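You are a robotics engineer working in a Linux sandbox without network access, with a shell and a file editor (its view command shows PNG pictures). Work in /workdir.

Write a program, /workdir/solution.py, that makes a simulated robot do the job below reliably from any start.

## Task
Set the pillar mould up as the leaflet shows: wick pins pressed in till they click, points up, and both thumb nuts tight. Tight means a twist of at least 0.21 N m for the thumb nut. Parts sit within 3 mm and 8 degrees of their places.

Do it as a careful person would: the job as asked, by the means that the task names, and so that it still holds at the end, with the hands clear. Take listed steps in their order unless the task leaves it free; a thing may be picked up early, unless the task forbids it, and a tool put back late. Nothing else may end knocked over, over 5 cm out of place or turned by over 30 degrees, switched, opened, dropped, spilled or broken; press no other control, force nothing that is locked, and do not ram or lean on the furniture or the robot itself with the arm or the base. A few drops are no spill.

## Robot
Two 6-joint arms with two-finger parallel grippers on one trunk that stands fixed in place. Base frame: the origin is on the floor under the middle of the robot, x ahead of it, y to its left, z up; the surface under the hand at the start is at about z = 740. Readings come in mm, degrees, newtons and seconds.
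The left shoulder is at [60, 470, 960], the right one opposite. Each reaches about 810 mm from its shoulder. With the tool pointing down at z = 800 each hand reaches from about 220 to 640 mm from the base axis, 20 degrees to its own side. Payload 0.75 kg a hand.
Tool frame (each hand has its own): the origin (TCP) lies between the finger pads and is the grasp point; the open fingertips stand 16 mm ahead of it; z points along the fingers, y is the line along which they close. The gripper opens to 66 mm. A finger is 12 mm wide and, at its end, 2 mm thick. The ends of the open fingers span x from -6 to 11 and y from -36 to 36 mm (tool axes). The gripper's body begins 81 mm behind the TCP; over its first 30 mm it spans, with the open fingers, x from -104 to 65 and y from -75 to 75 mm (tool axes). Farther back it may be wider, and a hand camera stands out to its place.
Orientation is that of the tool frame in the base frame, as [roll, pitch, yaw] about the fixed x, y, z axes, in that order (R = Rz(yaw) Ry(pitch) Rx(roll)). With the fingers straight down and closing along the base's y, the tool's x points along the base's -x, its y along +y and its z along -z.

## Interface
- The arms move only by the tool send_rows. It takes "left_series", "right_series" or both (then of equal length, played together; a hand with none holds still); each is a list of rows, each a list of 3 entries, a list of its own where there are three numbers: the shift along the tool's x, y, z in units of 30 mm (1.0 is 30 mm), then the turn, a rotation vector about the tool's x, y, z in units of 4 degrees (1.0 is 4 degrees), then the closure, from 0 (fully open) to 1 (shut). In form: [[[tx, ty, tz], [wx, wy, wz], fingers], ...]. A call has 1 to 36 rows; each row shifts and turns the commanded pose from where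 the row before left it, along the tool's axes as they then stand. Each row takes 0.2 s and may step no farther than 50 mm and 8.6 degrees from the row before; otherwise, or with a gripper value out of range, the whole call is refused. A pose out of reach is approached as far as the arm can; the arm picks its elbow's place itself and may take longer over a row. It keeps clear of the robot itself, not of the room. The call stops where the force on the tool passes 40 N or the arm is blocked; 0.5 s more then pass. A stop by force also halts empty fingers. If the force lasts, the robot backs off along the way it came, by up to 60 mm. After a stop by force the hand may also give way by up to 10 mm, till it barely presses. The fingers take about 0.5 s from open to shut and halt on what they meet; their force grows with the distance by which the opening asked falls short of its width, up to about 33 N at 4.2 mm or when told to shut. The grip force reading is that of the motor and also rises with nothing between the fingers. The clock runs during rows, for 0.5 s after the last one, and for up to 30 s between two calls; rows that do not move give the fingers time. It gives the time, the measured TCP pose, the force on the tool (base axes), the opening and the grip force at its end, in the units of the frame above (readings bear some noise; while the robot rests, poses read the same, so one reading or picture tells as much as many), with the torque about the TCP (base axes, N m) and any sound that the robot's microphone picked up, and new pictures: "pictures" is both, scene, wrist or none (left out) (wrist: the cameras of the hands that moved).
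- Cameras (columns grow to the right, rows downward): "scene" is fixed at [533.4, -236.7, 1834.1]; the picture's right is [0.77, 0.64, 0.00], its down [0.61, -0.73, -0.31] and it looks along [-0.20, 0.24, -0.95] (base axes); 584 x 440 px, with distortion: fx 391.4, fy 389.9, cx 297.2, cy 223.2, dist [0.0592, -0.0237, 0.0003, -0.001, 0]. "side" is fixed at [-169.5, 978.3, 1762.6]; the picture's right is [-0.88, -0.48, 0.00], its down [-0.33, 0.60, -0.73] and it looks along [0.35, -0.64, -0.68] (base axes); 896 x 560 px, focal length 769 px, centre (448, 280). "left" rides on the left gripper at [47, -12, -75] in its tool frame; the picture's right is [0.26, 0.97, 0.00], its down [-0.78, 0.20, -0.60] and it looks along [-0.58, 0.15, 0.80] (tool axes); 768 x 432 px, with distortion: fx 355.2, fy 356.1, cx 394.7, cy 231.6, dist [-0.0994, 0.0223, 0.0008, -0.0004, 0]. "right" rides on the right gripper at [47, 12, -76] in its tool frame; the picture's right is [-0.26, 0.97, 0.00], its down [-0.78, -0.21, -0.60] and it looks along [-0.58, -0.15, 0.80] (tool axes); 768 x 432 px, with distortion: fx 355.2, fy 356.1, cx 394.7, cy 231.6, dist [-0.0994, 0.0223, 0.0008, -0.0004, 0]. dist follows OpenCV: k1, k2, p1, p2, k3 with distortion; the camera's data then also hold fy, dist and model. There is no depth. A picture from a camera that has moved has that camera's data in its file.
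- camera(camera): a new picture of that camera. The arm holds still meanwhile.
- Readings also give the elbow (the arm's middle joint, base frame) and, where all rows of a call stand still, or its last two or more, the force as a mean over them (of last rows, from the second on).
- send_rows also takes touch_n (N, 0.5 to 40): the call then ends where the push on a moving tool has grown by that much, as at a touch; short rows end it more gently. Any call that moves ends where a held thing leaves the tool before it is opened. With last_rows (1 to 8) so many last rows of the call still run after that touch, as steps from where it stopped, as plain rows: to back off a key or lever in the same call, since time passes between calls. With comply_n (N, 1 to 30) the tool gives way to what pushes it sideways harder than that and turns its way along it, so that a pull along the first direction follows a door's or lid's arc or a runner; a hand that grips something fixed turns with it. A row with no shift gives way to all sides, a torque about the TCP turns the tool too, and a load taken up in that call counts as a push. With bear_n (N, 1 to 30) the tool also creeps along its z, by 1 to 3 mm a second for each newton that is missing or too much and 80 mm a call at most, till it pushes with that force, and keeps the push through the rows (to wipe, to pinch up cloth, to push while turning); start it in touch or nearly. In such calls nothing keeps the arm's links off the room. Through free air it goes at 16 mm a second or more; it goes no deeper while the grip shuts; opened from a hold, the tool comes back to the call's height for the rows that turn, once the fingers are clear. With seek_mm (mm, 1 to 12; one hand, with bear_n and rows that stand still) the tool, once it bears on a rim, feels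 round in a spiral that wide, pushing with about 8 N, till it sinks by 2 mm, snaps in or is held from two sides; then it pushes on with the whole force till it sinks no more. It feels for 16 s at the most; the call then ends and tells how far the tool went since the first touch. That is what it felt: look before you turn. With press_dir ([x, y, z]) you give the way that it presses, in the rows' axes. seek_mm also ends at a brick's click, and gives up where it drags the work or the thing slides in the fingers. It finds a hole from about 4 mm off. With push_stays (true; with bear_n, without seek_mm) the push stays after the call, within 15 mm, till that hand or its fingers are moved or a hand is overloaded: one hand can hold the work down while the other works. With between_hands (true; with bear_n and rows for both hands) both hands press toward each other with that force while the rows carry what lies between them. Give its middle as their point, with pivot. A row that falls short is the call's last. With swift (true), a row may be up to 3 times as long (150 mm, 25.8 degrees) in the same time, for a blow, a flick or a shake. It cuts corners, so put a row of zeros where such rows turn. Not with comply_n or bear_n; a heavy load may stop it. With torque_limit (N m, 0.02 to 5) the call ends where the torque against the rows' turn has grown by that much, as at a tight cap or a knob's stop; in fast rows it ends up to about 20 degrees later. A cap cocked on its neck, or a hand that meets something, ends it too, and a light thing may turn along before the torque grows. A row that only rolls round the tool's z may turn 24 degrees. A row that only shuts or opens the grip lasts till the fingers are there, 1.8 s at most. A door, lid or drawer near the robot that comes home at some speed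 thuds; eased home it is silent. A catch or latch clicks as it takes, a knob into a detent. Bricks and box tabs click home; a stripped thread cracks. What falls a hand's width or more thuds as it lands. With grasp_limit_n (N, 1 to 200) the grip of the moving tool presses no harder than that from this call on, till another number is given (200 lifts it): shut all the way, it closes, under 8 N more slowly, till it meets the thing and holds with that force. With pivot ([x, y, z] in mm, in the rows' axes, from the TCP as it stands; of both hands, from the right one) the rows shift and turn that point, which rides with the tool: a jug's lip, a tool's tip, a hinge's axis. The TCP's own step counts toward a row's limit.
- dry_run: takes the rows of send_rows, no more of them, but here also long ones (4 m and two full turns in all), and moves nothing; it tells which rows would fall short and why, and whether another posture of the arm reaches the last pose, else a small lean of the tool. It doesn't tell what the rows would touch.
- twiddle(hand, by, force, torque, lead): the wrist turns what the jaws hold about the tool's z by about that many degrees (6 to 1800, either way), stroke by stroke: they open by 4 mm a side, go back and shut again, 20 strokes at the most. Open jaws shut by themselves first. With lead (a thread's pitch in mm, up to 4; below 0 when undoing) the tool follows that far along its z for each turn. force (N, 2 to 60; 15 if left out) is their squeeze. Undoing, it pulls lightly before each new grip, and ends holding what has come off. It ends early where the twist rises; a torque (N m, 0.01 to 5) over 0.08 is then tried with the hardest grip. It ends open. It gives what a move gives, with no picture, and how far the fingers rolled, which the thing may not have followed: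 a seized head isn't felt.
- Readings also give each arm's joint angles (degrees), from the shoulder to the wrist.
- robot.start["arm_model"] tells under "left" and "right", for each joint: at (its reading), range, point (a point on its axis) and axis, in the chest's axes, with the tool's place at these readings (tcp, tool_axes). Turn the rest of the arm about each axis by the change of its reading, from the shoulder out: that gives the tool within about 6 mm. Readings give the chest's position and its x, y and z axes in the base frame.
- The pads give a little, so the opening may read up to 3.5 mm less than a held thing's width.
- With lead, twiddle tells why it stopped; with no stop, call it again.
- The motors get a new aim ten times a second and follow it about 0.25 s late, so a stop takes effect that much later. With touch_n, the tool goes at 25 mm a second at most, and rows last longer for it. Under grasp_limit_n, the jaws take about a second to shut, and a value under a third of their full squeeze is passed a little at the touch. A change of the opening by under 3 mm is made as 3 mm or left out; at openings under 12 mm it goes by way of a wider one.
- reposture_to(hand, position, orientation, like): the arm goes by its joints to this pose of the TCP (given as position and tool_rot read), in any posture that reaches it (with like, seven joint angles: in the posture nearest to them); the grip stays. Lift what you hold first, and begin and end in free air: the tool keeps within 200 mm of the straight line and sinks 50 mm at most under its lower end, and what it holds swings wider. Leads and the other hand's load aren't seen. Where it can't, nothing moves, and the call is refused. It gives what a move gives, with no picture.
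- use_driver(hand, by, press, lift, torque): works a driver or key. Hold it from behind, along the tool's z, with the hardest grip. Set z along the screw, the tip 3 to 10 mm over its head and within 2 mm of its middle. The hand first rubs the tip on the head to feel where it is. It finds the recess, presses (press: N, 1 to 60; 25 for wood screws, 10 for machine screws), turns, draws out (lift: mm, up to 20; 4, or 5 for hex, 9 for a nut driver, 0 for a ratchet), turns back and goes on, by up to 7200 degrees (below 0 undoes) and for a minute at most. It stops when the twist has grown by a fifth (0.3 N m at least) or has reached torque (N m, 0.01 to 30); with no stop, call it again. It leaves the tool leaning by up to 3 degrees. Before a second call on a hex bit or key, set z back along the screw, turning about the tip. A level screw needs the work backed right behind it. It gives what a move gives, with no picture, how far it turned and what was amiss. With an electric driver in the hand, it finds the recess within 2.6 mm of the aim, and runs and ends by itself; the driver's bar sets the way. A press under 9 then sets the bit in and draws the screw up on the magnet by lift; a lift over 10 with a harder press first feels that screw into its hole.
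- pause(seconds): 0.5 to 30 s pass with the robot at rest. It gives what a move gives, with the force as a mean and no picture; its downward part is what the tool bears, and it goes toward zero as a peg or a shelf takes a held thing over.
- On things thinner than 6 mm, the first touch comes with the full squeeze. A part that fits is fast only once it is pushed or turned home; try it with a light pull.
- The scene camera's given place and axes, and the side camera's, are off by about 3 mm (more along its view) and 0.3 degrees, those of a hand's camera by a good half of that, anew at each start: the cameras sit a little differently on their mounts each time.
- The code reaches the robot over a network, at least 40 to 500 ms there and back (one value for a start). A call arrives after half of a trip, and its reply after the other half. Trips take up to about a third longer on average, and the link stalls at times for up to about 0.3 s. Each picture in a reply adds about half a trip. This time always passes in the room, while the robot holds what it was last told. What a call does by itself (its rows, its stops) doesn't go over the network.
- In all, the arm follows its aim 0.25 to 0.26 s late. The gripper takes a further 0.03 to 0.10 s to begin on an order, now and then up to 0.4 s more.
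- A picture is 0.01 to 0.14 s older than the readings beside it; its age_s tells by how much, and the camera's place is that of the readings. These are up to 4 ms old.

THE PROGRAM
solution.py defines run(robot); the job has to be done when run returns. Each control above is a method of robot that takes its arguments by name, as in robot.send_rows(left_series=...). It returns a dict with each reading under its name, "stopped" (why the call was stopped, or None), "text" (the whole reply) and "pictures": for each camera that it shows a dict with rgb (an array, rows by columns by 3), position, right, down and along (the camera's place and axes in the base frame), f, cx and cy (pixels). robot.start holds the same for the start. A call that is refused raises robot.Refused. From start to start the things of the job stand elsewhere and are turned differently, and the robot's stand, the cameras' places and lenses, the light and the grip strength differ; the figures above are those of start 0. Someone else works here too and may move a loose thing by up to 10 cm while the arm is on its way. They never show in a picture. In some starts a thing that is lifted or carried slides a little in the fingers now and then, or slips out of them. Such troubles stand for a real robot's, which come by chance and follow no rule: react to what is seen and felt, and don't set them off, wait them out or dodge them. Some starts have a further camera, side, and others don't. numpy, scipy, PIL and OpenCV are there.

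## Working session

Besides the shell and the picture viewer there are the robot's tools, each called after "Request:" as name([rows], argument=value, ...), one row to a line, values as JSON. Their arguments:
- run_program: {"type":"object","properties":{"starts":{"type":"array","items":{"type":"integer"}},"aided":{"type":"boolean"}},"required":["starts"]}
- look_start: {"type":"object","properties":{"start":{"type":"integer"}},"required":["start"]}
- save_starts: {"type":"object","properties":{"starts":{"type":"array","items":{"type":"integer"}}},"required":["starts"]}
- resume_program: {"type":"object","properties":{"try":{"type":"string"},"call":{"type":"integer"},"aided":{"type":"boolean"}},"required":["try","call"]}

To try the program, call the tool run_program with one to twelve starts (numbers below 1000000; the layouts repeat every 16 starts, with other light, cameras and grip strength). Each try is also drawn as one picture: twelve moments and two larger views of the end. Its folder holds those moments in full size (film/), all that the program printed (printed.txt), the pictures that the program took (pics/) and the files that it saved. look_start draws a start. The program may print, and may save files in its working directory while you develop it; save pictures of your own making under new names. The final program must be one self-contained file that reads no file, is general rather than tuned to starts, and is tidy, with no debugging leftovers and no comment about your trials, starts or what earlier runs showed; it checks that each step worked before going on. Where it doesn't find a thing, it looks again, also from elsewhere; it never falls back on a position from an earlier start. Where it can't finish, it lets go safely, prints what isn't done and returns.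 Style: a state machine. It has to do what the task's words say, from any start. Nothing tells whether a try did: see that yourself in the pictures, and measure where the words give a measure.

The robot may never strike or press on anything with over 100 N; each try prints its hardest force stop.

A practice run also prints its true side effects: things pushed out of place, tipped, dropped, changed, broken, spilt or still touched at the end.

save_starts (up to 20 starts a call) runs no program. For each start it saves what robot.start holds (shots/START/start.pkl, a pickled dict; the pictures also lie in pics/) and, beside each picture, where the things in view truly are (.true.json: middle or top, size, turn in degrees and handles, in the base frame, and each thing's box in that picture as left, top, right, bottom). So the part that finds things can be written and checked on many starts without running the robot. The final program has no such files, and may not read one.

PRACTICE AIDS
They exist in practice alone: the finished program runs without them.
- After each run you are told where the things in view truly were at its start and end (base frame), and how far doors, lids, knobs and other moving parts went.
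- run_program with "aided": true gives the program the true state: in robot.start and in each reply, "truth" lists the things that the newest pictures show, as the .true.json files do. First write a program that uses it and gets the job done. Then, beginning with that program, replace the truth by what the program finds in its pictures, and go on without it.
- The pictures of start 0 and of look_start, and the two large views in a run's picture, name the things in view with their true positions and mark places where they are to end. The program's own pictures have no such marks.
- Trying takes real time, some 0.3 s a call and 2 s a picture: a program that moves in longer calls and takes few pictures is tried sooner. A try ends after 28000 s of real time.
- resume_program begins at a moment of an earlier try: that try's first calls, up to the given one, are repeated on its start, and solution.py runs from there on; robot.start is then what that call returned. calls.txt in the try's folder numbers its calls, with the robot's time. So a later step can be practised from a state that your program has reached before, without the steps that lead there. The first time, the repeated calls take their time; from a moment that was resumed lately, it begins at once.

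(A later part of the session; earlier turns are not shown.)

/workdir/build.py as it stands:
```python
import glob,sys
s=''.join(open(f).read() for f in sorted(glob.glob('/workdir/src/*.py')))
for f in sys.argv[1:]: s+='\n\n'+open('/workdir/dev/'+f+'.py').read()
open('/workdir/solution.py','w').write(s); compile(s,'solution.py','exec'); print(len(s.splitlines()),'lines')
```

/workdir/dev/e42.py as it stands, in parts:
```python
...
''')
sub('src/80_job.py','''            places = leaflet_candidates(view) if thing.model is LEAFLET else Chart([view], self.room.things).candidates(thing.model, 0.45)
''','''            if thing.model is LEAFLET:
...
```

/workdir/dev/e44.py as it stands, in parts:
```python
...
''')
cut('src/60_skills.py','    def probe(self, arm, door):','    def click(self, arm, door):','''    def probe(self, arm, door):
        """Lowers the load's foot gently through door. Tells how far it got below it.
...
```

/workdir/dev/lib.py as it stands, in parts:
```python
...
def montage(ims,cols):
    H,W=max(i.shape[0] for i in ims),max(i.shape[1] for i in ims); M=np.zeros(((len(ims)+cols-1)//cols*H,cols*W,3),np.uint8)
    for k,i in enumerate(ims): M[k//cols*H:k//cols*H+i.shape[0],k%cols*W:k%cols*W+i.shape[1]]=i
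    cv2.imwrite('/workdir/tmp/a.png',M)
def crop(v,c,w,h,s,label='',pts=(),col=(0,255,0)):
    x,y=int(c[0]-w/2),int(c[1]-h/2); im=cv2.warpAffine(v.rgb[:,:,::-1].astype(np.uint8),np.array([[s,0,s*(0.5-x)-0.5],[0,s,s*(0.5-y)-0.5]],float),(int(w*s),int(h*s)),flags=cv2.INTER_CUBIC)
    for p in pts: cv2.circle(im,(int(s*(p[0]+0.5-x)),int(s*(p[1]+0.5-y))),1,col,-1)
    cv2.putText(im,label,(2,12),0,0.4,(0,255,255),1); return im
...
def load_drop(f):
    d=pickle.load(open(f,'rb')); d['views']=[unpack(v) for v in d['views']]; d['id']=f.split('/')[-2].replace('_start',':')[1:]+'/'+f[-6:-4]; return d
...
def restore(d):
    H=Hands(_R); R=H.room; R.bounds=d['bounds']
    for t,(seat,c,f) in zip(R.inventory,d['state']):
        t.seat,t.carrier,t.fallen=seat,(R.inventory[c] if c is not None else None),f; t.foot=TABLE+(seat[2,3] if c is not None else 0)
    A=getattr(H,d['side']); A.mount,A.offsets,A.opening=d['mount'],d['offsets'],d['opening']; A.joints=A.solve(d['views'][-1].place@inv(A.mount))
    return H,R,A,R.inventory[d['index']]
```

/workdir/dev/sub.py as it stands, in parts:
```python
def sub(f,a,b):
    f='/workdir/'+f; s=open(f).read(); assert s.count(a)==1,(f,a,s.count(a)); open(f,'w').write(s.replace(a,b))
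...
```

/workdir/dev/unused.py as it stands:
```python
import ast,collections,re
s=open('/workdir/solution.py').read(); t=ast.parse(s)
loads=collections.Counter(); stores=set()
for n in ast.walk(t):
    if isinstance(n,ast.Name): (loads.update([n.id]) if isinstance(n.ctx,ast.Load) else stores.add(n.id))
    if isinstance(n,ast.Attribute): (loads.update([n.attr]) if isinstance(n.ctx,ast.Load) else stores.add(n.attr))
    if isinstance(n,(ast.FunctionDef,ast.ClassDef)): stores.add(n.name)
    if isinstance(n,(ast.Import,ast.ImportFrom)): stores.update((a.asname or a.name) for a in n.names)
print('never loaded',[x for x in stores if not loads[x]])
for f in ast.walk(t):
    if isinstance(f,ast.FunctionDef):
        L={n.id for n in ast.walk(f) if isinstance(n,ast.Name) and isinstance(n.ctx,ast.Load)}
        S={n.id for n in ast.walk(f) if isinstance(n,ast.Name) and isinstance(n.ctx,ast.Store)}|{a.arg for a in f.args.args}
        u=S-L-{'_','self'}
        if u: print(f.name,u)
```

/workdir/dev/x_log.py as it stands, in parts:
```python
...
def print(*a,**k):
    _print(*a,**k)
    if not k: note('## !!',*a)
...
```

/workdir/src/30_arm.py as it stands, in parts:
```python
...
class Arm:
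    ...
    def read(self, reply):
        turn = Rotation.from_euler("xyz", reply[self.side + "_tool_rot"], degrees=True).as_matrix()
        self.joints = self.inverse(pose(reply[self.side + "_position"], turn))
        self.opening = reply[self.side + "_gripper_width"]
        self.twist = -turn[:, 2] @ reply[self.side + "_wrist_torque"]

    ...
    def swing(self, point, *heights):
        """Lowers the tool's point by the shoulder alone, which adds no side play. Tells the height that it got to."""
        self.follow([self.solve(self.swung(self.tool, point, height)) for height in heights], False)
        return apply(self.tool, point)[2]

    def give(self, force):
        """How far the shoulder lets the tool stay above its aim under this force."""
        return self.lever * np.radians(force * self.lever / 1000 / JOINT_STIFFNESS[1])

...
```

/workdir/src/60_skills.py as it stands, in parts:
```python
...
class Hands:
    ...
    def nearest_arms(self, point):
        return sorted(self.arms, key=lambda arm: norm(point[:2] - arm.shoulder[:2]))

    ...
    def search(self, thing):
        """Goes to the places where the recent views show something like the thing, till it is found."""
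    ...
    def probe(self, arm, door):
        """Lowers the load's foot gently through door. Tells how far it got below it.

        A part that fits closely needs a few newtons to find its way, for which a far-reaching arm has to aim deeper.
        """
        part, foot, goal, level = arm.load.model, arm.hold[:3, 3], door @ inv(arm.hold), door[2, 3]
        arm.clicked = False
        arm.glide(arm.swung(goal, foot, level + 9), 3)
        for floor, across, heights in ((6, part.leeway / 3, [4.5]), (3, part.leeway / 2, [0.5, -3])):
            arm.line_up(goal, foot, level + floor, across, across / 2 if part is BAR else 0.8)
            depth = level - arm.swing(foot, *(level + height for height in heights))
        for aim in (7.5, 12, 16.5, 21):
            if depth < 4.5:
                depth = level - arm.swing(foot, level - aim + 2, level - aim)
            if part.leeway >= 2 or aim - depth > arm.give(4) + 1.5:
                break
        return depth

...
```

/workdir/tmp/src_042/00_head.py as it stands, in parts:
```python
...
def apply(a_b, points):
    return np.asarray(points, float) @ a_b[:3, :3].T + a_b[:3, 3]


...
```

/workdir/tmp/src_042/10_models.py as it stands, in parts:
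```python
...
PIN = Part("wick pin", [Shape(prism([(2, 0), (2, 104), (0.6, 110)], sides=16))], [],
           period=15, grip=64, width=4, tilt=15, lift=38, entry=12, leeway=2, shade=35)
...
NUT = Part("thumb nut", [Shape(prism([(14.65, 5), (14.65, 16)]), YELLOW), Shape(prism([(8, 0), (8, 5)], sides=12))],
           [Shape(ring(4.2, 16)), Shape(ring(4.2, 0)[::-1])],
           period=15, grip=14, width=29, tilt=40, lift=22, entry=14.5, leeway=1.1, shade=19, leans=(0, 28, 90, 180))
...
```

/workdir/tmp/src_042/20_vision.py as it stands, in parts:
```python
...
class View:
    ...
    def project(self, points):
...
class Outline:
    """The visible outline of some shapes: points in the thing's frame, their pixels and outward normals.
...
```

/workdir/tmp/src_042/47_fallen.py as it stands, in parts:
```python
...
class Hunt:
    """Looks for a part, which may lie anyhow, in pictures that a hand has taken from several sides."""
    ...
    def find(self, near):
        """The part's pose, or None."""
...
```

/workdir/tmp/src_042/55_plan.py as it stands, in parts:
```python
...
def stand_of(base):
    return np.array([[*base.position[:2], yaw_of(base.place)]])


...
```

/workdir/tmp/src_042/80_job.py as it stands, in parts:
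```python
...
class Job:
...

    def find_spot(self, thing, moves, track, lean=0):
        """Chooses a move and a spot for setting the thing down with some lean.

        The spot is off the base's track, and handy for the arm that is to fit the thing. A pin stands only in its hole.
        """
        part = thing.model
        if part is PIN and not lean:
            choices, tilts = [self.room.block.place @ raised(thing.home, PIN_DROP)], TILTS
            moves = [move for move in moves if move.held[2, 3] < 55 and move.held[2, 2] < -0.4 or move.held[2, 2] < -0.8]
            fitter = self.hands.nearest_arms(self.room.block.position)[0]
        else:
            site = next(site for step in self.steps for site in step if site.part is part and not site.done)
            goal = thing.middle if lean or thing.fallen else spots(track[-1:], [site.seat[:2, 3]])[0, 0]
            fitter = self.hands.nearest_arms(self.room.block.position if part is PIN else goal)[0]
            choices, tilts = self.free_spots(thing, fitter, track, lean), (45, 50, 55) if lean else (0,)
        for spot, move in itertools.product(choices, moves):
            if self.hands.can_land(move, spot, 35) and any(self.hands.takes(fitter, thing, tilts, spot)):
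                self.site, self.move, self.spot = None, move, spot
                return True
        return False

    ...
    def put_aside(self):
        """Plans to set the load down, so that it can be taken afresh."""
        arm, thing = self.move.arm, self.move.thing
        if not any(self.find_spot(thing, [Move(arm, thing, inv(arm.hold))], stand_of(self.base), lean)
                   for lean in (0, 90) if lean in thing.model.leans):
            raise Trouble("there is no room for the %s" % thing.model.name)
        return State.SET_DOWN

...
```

```bash
cd /workdir && awk '$1>=1130' runs/045_start192/log.txt | grep -E "  (fit|hold) |##" | grep -v "lean" | tr -s ' ' | cut -c1-130 | head -70; echo; awk '$1>=804 && $1<=882' runs/045_start212/log.txt | grep -E "  (hold) |##" | tr -s ' ' | cut -c1-130
```

```text
1130 fit thumb nut 0.92 108 d [-1.4 -0.3 3.9 -0. -0. 0.6]
1130 ## set_down
1130 ## choose PICK right thumb nut tilt 5 -122.0
1133 fit thumb nut 0.91 101 d [-1.9 -0.1 3.9 -0. -0. 0.4]
1136 fit thumb nut 0.89 113 d [-2. 0.2 4.2 -0. -0.1 0.3]
1150 fit base 0.83 110 d [ 1.1 0.7 1. -0. 0.1 0.2]
1150 fit base 0.92 123 d [ 0.4 0.9 2.9 -0. 0.5 -0.1]
1150 fit base 0.94 16 d [-0.1 -0.2 0. 0. -0. 0. ]
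1150 hold thumb nut 0.89 132 slid [ 0.3 -0.1 -0.4] [ 0. -0.8 -0. ]
1150 ## test 0 0 0 575
1167 ## probe thumb nut tilt 6 [-1.42 -0.07 2.25]
1171 fit base 0.85 111 d [ 1. 0.1 2.2 -0.1 0. -0. ]
1171 fit base 0.78 104 d [ 0.9 0.5 2.8 -0. 0.4 -0.2]
1171 fit base 0.83 110 d [ 1.4 -0.3 -0. -0.2 -0.1 0.2]
1171 fit base 0.86 18 d [-0.2 0. 0. -0. -0. -0. ]
1171 hold thumb nut 0.89 127 slid [ 0. -0. -0.] [ 0. 4.5 -0. ]
1171 ## test 0 0 0 576
1177 ## probe thumb nut tilt 9 [-0.2 -0.35 -6.5 ]
1179 hold thumb nut 0.87 129 slid [ 0.2 0. -0.2] [ 0. 0.4 -0. ]
1179 ## sink True [ 0.23 0.1 -13.92]
1182 fit base 0.85 112 d [ 0.9 -0.1 1.1 -0. 0. -0.3]
1182 fit base 0.95 123 d [ 0.8 0.2 2.9 -0. 0.4 -0.7]
1182 fit base 0.87 20 d [-0.2 -0.2 0. 0. -0. 0. ]
1182 hold thumb nut 0.91 134 slid [ 0. -0. -0.] [ 0. -0.5 -0. ]
1182 ## test 0 0 0 573
1195 ## probe thumb nut tilt 10 [-3.88 1.05 1.76]
1198 fit base 0.85 110 d [0.4 1.2 1.1 0. 0.1 0.4]
1198 fit base 0.95 123 d [ 0.4 1.5 3.1 -0. 0.5 0.1]
1198 fit base 0.79 19 d [-0.2 -0.2 0. 0. -0. 0. ]
1198 hold thumb nut 0.89 123 slid [ 0.4 -0.1 -0.5] [-0. 11. 0.]
1200 fit base 0.90 99 d [-0.1 0.4 0.3 -0. -0.1 0.2]
1200 fit base 0.87 27 d [-0.2 -0.3 0. 0. 0. 0. ]
1200 hold thumb nut 0.88 121 slid [-0.1 0. 0.1] [-0. -0.2 0. ]
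1214 ## probe thumb nut tilt 21 [-4.17 0.74 1.24]
1217 fit base 0.91 94 d [ 0.2 -0.2 0.2 0. 0. -0.4]
1217 fit base 0.82 23 d [-0.3 -0.3 0. 0. -0. 0. ]
1217 hold thumb nut 0.87 109 slid [-0. 0. -0.2] [-0.1 11.7 0. ]
1234 ## probe thumb nut tilt 31 [-1.21 0.12 -4.86]
1236 hold thumb nut 0.53 54 slid [ 1. 0. -1.1] [-0. 13.8 0. ]
1236 ## sink False [-0. -0.58 -4.82]
1239 fit base 0.74 57 d [-0.5 -3. -1.3 -0.1 -0.3 0. ]
1239 fit base 0.73 57 d [ 0.4 0.5 0.6 -0.1 -0.1 -0. ]
1239 fit base 0.57 46 d [-0.3 -0.9 -0. 0. -0.1 -0.3]
1239 fit base 0.76 32 d [-0. 0.1 -0. -0. -0. -0. ]
1239 hold thumb nut 0.60 62 slid [0.1 0.1 0.2] [ 0. -2.6 -0. ]
1264 ## probe thumb nut tilt 42 [-0.94 0.42 -4.55]
1266 hold thumb nut 0.75 47 slid [-4.2 -0.2 -1.8] [-0. 43.3 0. ]
1266 ## sink False [-1.18 0.3 0.77]
1273 fit base 0.67 55 d [ 1.5 -1.3 0.3 -0. 0. 1.2]
1273 fit base 0.75 44 d [-0.1 0.1 -0.1 0. -0.1 -0. ]
1273 fit base 0.55 49 d [-0. 0.4 -0.1 0. -0.1 -0.3]
1273 fit base 0.76 45 d [-0. -0. 0. 0. -0. 0.]
1273 hold thumb nut 0.92 85 slid [ 2.3 0.2 -4. ] [ 0. -1.5 0. ]
1275 fit base 0.75 50 d [-0.1 0.1 0.1 0. -0. -0. ]
1275 fit base 0.70 39 d [-1.1 0.9 0.2 0. 0. -0.8]
1275 fit base 0.69 57 d [-0.8 1.1 -0.8 0. -0.1 -0.8]
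1275 fit base 0.73 48 d [-0. -0. 0. 0. 0. 0.]
1275 hold thumb nut 0.90 83 slid [ 0.1 0.1 -0.2] [ 0. -0.2 0. ]
1300 ## probe thumb nut tilt 85 [-5.68 -0.05 -6.21]
1302 hold thumb nut 0.82 64 slid [-1.3 0.1 -0.9] [ 0. 14.6 -0. ]
1302 ## sink False [-4.48 2.37 -6.36]
1305 fit base 0.89 59 d [ 0.8 -1.1 2.4 0.1 0. 0.8]
1305 fit base 0.86 56 d [ 0. -0. 0. 0. 0. 0.]
1305 hold thumb nut 0.99 101 slid [-0.2 -0.1 0.2] [-0. 2.2 -0. ]
1320 ## probe thumb nut tilt 103 [-3.12 -0.46 -1.55]
1323 fit base 0.71 44 d [ 0.7 -1. 1. 0. -0. 0.5]
1323 fit base 0.70 35 d [-0.2 0.4 0.5 0. -0. -0.2]
1323 fit base 0.76 50 d [-0.6 0.6 -1. 0. -0.2 -1. ]
1323 fit base 0.75 45 d [ 0. -0. 0. 0. 0. 0.]
1323 hold thumb nut 0.95 99 slid [-0. 0. 0.] [ 0. 0.1 -0. ]

804 ## fit True
804 ## choose PICK right thumb nut tilt 10 122.0
822 hold thumb nut 0.92 123 slid [0.4 0. 0.6] [ 0. -0.3 -0. ]
822 ## test 0 0 0 593
833 ## probe thumb nut tilt 9 [ 0.25 0.63 -8.2 ]
835 hold thumb nut 0.90 120 slid [-0. 0. 0.1] [ 0. -0.2 -0. ]
835 ## sink True [ -0.87 0.51 -12.31]
835 ## lean 0.6
838 hold thumb nut 0.91 121 slid [-0. -0. 0.] [ 0. 0.1 -0. ]
838 ## test 0 0 0 593
862 ## probe thumb nut tilt 9 [-0.04 0.21 -6.11]
864 hold thumb nut 0.93 114 slid [-0.2 0. -0.2] [ 0. -0.3 -0. ]
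864 ## sink True [ -0.42 -0.08 -15.2 ]
864 ## lean 1.2
868 hold thumb nut 0.93 122 slid [-0.1 0. 0.1] [ 0. -0.8 -0. ]
868 ## test 0 0 0 592
875 ## probe thumb nut tilt 7 [ 0.35 -0.11 -7.35]
877 hold thumb nut 0.93 124 slid [ 0.2 -0.1 -0.1] [-0. -0.4 0. ]
877 ## sink True [ -0.1 0.56 -14.82]
877 ## lean 0.9
881 hold thumb nut 0.91 118 slid [-0.1 -0. 0.1] [-0. -1.6 0. ]
881 ## fit False
881 ## !! fit: there is no room for the thumb nut
```

```bash
cd /workdir/dev && cat > e45.py <<'EOF'
from sub import *
sub('src/60_skills.py','''        A part that fits closely needs a few newtons to find its way, for which a far-reaching arm has to aim deeper.
''','''        A far-reaching arm trails its aim and pushes weakly, so a closely fitting part is followed for as long as it sinks.
''')
sub('src/60_skills.py','''            if depth < 4.5:
                depth = level - arm.swing(foot, level - aim + 2, level - aim)
            if part.leeway >= 2 or aim - depth > arm.give(4) + 1.5:
''','''            before = min(depth, 0)
            if depth < 4.5:
                depth = level - arm.swing(foot, level - aim + 2, level - aim)
            if part.leeway >= 2 or depth - before < 2.2 or aim - depth > arm.give(4) + 1.5:
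''')
EOF
python3 e45.py; cat > zz.py <<'EOF'
import sys,re,glob,collections,numpy as np
rows=[]
num=lambda s:[float(x) for x in re.findall(r'-?\d+\.?\d*(?:e[-+]?\d+)?',s)]
for pat in sys.argv[1:]:
  for d in sorted(glob.glob('/workdir/runs/'+pat+'*')):
    try: L=open(d+'/log.txt').read().split('\n')
    except: continue
    F=[];k=0
    for i,l in enumerate(L):
        if 'look<hover' in l: F=[]
        if '  fit base' in l: F.append(num(l.split('base')[1]))
        if '## fit' in l: k=0
        if '## probe' in l and ('nut' in l or 'washer' in l):
            v=num(l.split('[')[1]); nxt=next((m for m in L[i+1:] if '##' in m),''); best=0;z=None
            for r,f in zip((0,-4,4),F[:-1]):
                if f[0]>=best+0.05: best,z,rise=f[0],r+f[4],r
            rows.append((k,rise,len(F)-1,best,z,F[0][4],int(re.search(r'tilt (\d+)',l)[1]),'sink True' in nxt,*v,F[-1][0],F[-1][1],d[-12:]+':'+l.split()[0],l.split('probe ')[1][:6])); k+=1
for rise in (0,-4,4):
    R=[r for r in rows if r[1]==rise and r[0]==0]; print(rise,len(R),sum(r[7] for r in R))
for lo,hi in ((0,7),(7,17),(17,27),(27,60)):
    R=[r for r in rows if lo<=r[6]<hi and r[0]==0]; print('tilt',lo,len(R),sum(r[7] for r in R),np.mean([r[8:10] for r in R if r[7]],0).round(2))
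for r in rows:
    if r[0]==0 and not r[7]: print(*['%.2f'%x if isinstance(x,float) else x for x in r[1:]])
EOF
python3 zz.py 039 041 043
```

```text
0 110 85
-4 0 0
4 2 2
tilt 0 84 73 [ 0.39 -0.01]
tilt 7 6 5 [ 0.1  -0.01]
tilt 17 10 3 [-0.05 -0.16]
tilt 27 12 6 [ 0.34 -0.13]
0 1 0.96 1.50 1.50 1 False 0.56 -0.27 -2.93 0.88 14.00 039_start140:631 thumb 
0 1 0.99 -1.30 -1.30 1 False -0.93 0.51 0.09 0.81 13.00 039_start142:475 thumb 
0 1 0.92 0.70 0.70 10 False -0.57 0.55 0.16 0.87 20.00 039_start143:555 thumb 
0 1 0.94 -1.00 -1.00 20 False 0.42 0.53 -3.34 0.97 29.00 039_start144:446 washer
0 3 0.88 -0.40 -0.40 20 False -1.18 0.53 -1.57 0.77 24.00 039_start144:533 thumb 
0 1 0.90 2.20 2.20 1 False 0.24 0.19 -3.56 0.69 11.00 039_start145:580 thumb 
0 3 0.78 -0.60 -0.60 25 False -2.15 -0.39 2.11 0.89 32.00 039_start146:430 washer
0 3 0.86 -0.70 -0.70 25 False -0.84 0.87 1.16 0.81 30.00 039_start146:503 thumb 
0 1 0.95 -0.80 -0.80 29 False -1.15 0.12 0.17 1.00 39.00 039_start148:542 washer
0 3 0.85 -0.60 -0.60 28 False -2.49 0.64 0.61 0.72 26.00 039_start148:667 thumb 
0 3 0.81 -0.50 -0.50 1 False 1.50 0.03 1.00 0.71 10.00 039_start150:635 thumb 
0 1 0.98 0.80 0.80 0 False 0.02 -0.42 -2.38 0.75 15.00 039_start155:399 washer
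0 1 0.99 -0.60 -0.60 20 False -0.52 0.49 -1.64 0.97 36.00 039_start160:376 washer
0 3 0.76 -0.80 -0.80 20 False -0.14 0.35 -2.03 0.87 26.00 039_start160:461 thumb 
0 3 0.85 -0.30 -0.30 26 False 0.40 -0.18 -0.48 0.97 39.00 041_start178:377 washer
0 3 0.78 -1.20 -1.20 0 False -1.51 -0.45 -0.39 0.42 8.00 041_start179:433 thumb 
0 1 0.89 -0.80 -0.80 30 False -0.49 0.71 1.20 0.85 33.00 041_start180:668 thumb 
0 1 0.94 0.90 0.90 0 False -1.19 0.65 -0.71 1.00 20.00 041_start183:421 washer
0 1 0.90 0.00 -0.00 1 False -0.93 0.03 1.69 0.78 14.00 041_start183:498 thumb 
0 3 0.85 1.10 1.10 30 False -1.19 0.92 0.18 0.67 29.00 041_start185:456 thumb 
0 1 0.89 -1.70 -1.70 1 False 0.66 -0.25 -1.01 0.68 13.00 041_start187:418 thumb 
0 1 0.95 2.70 2.70 1 False 0.90 -0.03 -2.13 0.80 16.00 041_start191:453 washer
0 1 0.96 0.30 0.30 31 False -2.32 1.27 1.00 0.95 38.00 043_start192:377 washer
0 1 0.98 0.80 0.80 0 False -0.84 0.75 0.35 0.72 13.00 043_start192:421 thumb 
0 1 0.91 0.60 0.60 30 False -1.16 0.53 0.89 0.76 28.00 043_start192:486 thumb 
```

```bash
cd /workdir/dev && cat > e46.py <<'EOF'
from sub import *
sub('src/80_job.py','def find_spot(self, thing, moves, track, lean=0):','def find_spot(self, thing, moves, track, lean, fitter=None):')
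sub('src/80_job.py','''            fitter = self.hands.nearest_arms(self.room.block.position if part is PIN else goal)[0]
''','''            fitter = fitter or self.hands.nearest_arms(self.room.block.position if part is PIN else goal)[0]
''')
sub('src/80_job.py','stand_of(self.base), lean)\n','stand_of(self.base), lean, arm)\n')
EOF
python3 e46.py; grep -E "## (hunt|!!|choose)" ../runs/045_start209/log.txt | tr -s ' ' | cut -c1-200 | uniq -f1 | tail -8; ls ../runs/045_start209/hunt*; cat > c9.py <<'EOF'
from lib import *
f=glob.glob('/workdir/runs/045_start209/hunt*')[0]
d=load_drop(f); H,R,A,T=restore(d); p=Hunt(R,A,d['views'],T).find(d['near']); pickle.dump(p,open('/workdir/tmp/p209.pkl','wb'))
print(p.round(2),[(t['centre'],t['yaw'],t['tilt']) for t in d['truth'] if 'nut' in t['name']])
ims=[]
for v in d['views']:
    c=inv(v.place)@p; ims.append(crop(v,v.project(apply(c,NUT.centre)),150,120,2.2,'',Outline(v,c,NUT.marks,[],4).pixels))
montage(ims,3)
EOF
python3 c9.py
```

```text
312 ## choose PICK right washer tilt 0 -122.0
381 ## choose PICK right washer tilt 0 122.0
451 ## choose PICK right thumb nut tilt 0 -122.0
464 ## !! fit: the thumb nut slipped out
490 ## hunt thumb nut [ 517. -456. 761.] lean 89 [([520.0, -454.0, 766.0], 89.0, 90)]
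490 ## choose PICK right thumb nut tilt 0 -122.0
567 ## !! choose: no way to go on was found
616 ## !! Not done: thumb nut
../runs/045_start209/hunt_0490.pkl
[[   0.01   -0.01    1.    508.93]
 [  -0.      1.      0.01 -455.62]
 [  -1.     -0.      0.01  760.5 ]
 [   0.      0.      0.      1.  ]] [([520.0, -454.0, 766.0], 89.0, 90), ([468.0, -439.0, 770.0], -115.0, 0)]
```

View /workdir/tmp/a.png

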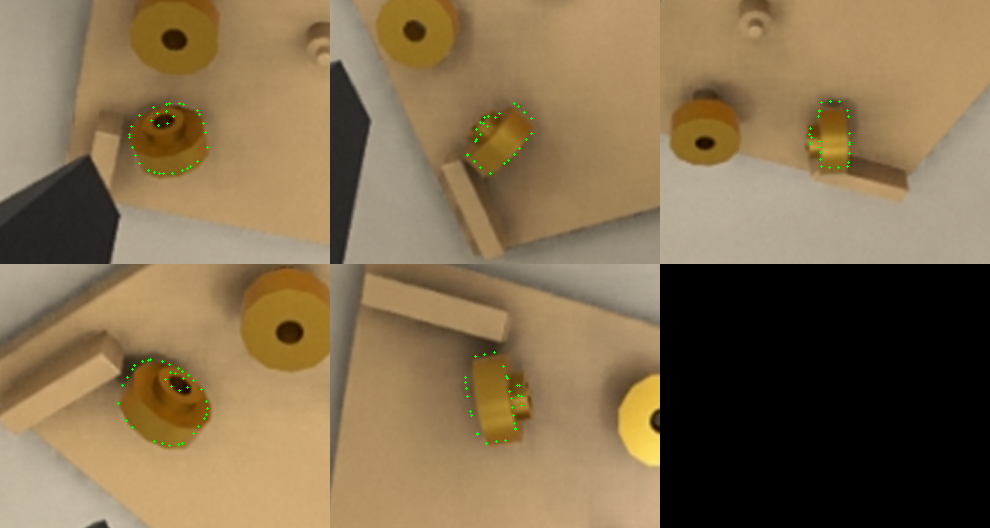

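```bash
cd /workdir; for d in runs/0[2-4]*; do f=$d/printed.txt; [ -f $f ] || continue; forced=$(grep -c "_slip\|DROPS\|def _drop" $d/solution.py); n=$(grep -c "slipped out" $f); if [ $n -gt 0 ]; then echo "$(basename $d) F$forced: $(grep 'slipped out' $f | sed 's/.*the //; s/ slipped out//' | tr '\n' ',') noway=$(grep -c 'no way' $f) -> $(tail -1 $f | cut -c1-30)"; fi; done; echo; for r in $(ls runs | cut -c1-3 | sort -u | tail -22); do echo -n "$r:$(ls -d runs/${r}_* | wc -l) "; done; echo; cat dev/x_slip.py dev/x_w5.py
```

```text
029_start29 F0: bridge bar, noway=0 -> Not done: bridge bar, washer, 
031_start49 F0: thumb nut, noway=0 -> Not done: thumb nut, tightenin
035_start101 F0: wick pin,wick pin,wick pin,wick pin, noway=6 -> Not done: wick pin, square tub
035_start103 F0: wick pin, noway=0 -> Not done: wick pin, wick pin, 
035_start104 F0: hexagonal tube,bridge bar, noway=9 -> Not done: bridge bar, washer, 
035_start105 F0: wick pin, noway=9 -> Not done: wick pin, square tub
035_start106 F0: wick pin,wick pin,wick pin,wick pin, noway=8 -> Not done: wick pin, wick pin, 
035_start107 F0: bridge bar, noway=8 -> Not done: bridge bar, washer, 
035_start109 F0: wick pin, noway=0 -> Not done: wick pin, wick pin, 
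035_start110 F0: wick pin,wick pin, noway=10 -> Not done: wick pin, square tub
035_start111 F0: bridge bar, noway=10 -> Not done: bridge bar, washer, 
035_start96 F0: wick pin,square tube,round tube,hexagonal tube, noway=0 -> Not done: bridge bar, washer, 
035_start98 F0: bridge bar, noway=0 -> Not done: bridge bar, washer, 
035_start99 F0: washer,thumb nut,thumb nut, noway=0 -> Not done: tightening, tighteni
037_start112 F0: washer,washer,thumb nut, noway=0 -> Not done: tightening, tighteni
037_start114 F0: bridge bar,washer,washer,thumb nut,thumb nut, noway=0 -> Not done: tightening, tighteni
037_start115 F0: wick pin,wick pin, noway=0 -> Not done: wick pin, wick pin, 
037_start120 F0: bridge bar,washer,washer,thumb nut,thumb nut, noway=0 -> Not done: tightening, tighteni
037_start121 F0: bridge bar,washer,washer,thumb nut,thumb nut, noway=10 -> Not done: thumb nut, thumb nut
037_start122 F0: wick pin,wick pin,wick pin, noway=9 -> Not done: wick pin, square tub
037_start123 F0: wick pin, noway=10 -> Not done: wick pin, square tub
037_start125 F0: washer,washer, noway=0 -> finish: no clear way for the r
037_start126 F0: bridge bar,washer,washer,washer, noway=0 -> Not done: washer, thumb nut, t
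037_start127 F0: bridge bar,washer,thumb nut,thumb nut, noway=0 -> Not done: tightening, tighteni
037_start128 F0: washer,washer, noway=0 -> Not done: washer, washer, thum
037_start137 F0: washer,washer,thumb nut, noway=0 -> Not done: tightening, tighteni
039_start140 F0: square tube, noway=0 -> The mould is set up.
039_start141 F0: thumb nut, noway=0 -> Not done: thumb nut, tightenin
039_start150 F0: thumb nut, noway=0 -> The mould is set up.
040_start161 F0: square tube,hexagonal tube,thumb nut, noway=0 -> Not done: tightening, tighteni
040_start162 F0: square tube, noway=0 -> Not done: square tube, round t
040_start163 F0: thumb nut, noway=0 -> Not done: tightening, tighteni
040_start165 F0: round tube, noway=0 -> Not done: tightening, tighteni
040_start169 F0: square tube, noway=0 -> Not done: square tube, round t
040_start170 F0: thumb nut,thumb nut, noway=0 -> Not done: tightening, tighteni
040_start171 F0: bridge bar, noway=0 -> Not done: bridge bar, washer, 
040_start172 F0: bridge bar, noway=0 -> Not done: bridge bar, washer, 
040_start173 F0: square tube, noway=0 -> Not done: tightening, tighteni
040_start174 F0: bridge bar,thumb nut,thumb nut, noway=0 -> Not done: tightening, tighteni
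040_start175 F0: bridge bar,thumb nut, noway=0 -> Not done: tightening, tighteni
040_start176 F0: thumb nut, noway=0 -> Not done: tightening, tighteni
042_start199 F0: bridge bar,bridge bar, noway=1 -> Not done: bridge bar, washer, 
045_start192 F0: bridge bar, noway=0 -> The mould is set up.
045_start209 F0: thumb nut, noway=10 -> Not done: thumb nut

023:2 024:2 025:4 026:1 027:1 028:1 029:4 030:8 031:12 032:10 033:1 034:12 035:12 036:1 037:12 038:5 039:12 040:12 041:12 042:12 043:4 045:6 
# lets parts fall on their first way to the base, to exercise the recovery
_DROP={'row':None,'done':[],'rng':None}; _sr=Arm.send_rows
def _send_rows(s,rows,**o):
    k=_DROP['row']
    if k is None or not s.load or len(rows)<6: return _sr(s,rows,**o)
    k=int(k*min(len(rows),31)); _DROP['row']=None
    rows=[r[:2]+[float(np.clip(1-(s.load.model.width+5)/66,0,1))] if k<=i<k+2 else r for i,r in enumerate(rows+[[[0,0,0],[0,0,0],1.0]]*5)][:k+5]
    return _sr(s,rows,**o)
Arm.send_rows=_send_rows
_jf=Job.fit
def _job_fit(s):
    m=s.move.thing.model
    if _DROP['rng'] is None: _DROP['rng']=np.random.default_rng(int(abs(s.hands.left.offsets.sum()*1e5)))
    if re.search(WHICH,m.name) and s.move.thing not in _DROP['done'] and _DROP['rng'].uniform()<CHANCE: _DROP['row']=_DROP['rng'].uniform(0.15,0.7); s.troubles-=1
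    _DROP['done'].append(s.move.thing)
    return _jf(s)
Job.fit=_job_fit
_os=Job.open_steps
Job.open_steps=lambda s:_os(s) if any(re.search(WHICH,x.part.name) and not x.done for st in s.steps[:5] for x in st) else []
_run=run
def run(robot):
    global WHICH,CHANCE
    WHICH,CHANCE=[('tube|nut',0.45),('bar|nut',0.6)][int(abs(robot.start['pictures']['scene']['position'][0])*10+0.5)%2]
    _run(robot)
```

```bash
cd /workdir && python3 build.py && python3 dev/unused.py; awk 'length>128' solution.py | wc -l; wc -l solution.py; diff tmp/final_042.py solution.py
```

```text
2157 lines
never loaded ['recover', 'choose', '_', '__call__', 'give_up', 'survey', 'finish']
0
2157 solution.py
579a580,583
>     def lever(self):
>         return norm((self.tool[:3, 3] - self.shoulder)[:2])
> 
>     @property
710a715,718
>     def give(self, force):
>         """How far the shoulder lets the tool stay above its aim under this force."""
>         return self.lever * np.radians(force * self.lever / 1000 / JOINT_STIFFNESS[1])
> 
1705c1713,1716
<         """Lowers the load's foot gently through door. Tells how far it got below it."""
---
>         """Lowers the load's foot gently through door. Tells how far it got below it.
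> 
>         A far-reaching arm trails its aim and pushes weakly, so a closely fitting part is followed for as long as it sinks.
>         """
1712,1714c1723,1729
<         if depth < 4.5:
<             depth = level - arm.swing(foot, level - 5.5, level - 7.5)
<         return level - arm.swing(foot, level - 10.5) if 2.2 < depth < 4.5 and part is not PIN else depth
---
>         for aim in (7.5, 12, 16.5, 21):
>             before = min(depth, 0)
>             if depth < 4.5:
>                 depth = level - arm.swing(foot, level - aim + 2, level - aim)
>             if part.leeway >= 2 or depth - before < 2.2 or aim - depth > arm.give(4) + 1.5:
>                 break
>         return depth
1717c1732,1735
<         """Lowers the load from door to its seat, and looks whether it is there."""
---
>         """Lowers the load from door to its seat, and looks whether it is there.
> 
>         The bar goes down in stages, and no farther once an end lags, as it would then lock on the posts.
>         """
1720,1724c1738,1753
<         arm.glide(raised(home, 2 if part is WASHER else 0), 3, False)
<         self.check_hold(arm, arm.look())
<         miss = inv(door) @ arm.tool @ arm.hold
<         height = miss[2, 3] + part.entry + (part is BAR) * SEAT_X["hexagonal"] * abs(miss[2, 0])
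<         return norm(miss[:2, 3]) < 6 and height < (13 if part in (WASHER, BAR) else 6.5)
---
>         for stage in {BAR: (22, 11, 0), WASHER: [2]}.get(part, [0]):
>             if arm.tool[2, 3] > home[2, 3] + stage:
>                 arm.glide(raised(home, stage), 3, False)
>             self.check_hold(arm, arm.look())
>             miss = inv(door) @ arm.tool @ arm.hold
>             if lean_of(miss) > 3.2:
>                 break
>         height = miss[2, 3] + (part is BAR) * SEAT_X["hexagonal"] * abs(miss[2, 0])
>         return norm(miss[:2, 3]) < 6 and height + part.entry < (13 if part in (WASHER, BAR) else 6.5)
> 
>     def withdraw(self, arm, height):
>         """Lifts the load after a miss. The low end of a tilted bar is raised first, so that it cannot take the base along."""
>         place = arm.tool @ arm.hold
>         if arm.load.model is BAR and lean_of(place) > 2:
>             arm.glide(raised(levelled(place), max(POST_X) * abs(place[2, 0])) @ inv(arm.hold), 3, False)
>         arm.glide(at_height(arm.tool, height), 6)
1756c1785
<             arm.glide(at_height(arm.tool, above[2, 3]), 6)
---
>             self.withdraw(arm, above[2, 3])
2002c2031
<     def find_spot(self, thing, moves, track, lean=0):
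---
>     def find_spot(self, thing, moves, track, lean, fitter=None):
2015c2044
<             fitter = self.hands.nearest_arms(self.room.block.position if part is PIN else goal)[0]
---
>             fitter = fitter or self.hands.nearest_arms(self.room.block.position if part is PIN else goal)[0]
2060c2089
<         if not any(self.find_spot(thing, [Move(arm, thing, inv(arm.hold))], stand_of(self.base), lean)
---
>         if not any(self.find_spot(thing, [Move(arm, thing, inv(arm.hold))], stand_of(self.base), lean, arm)
```

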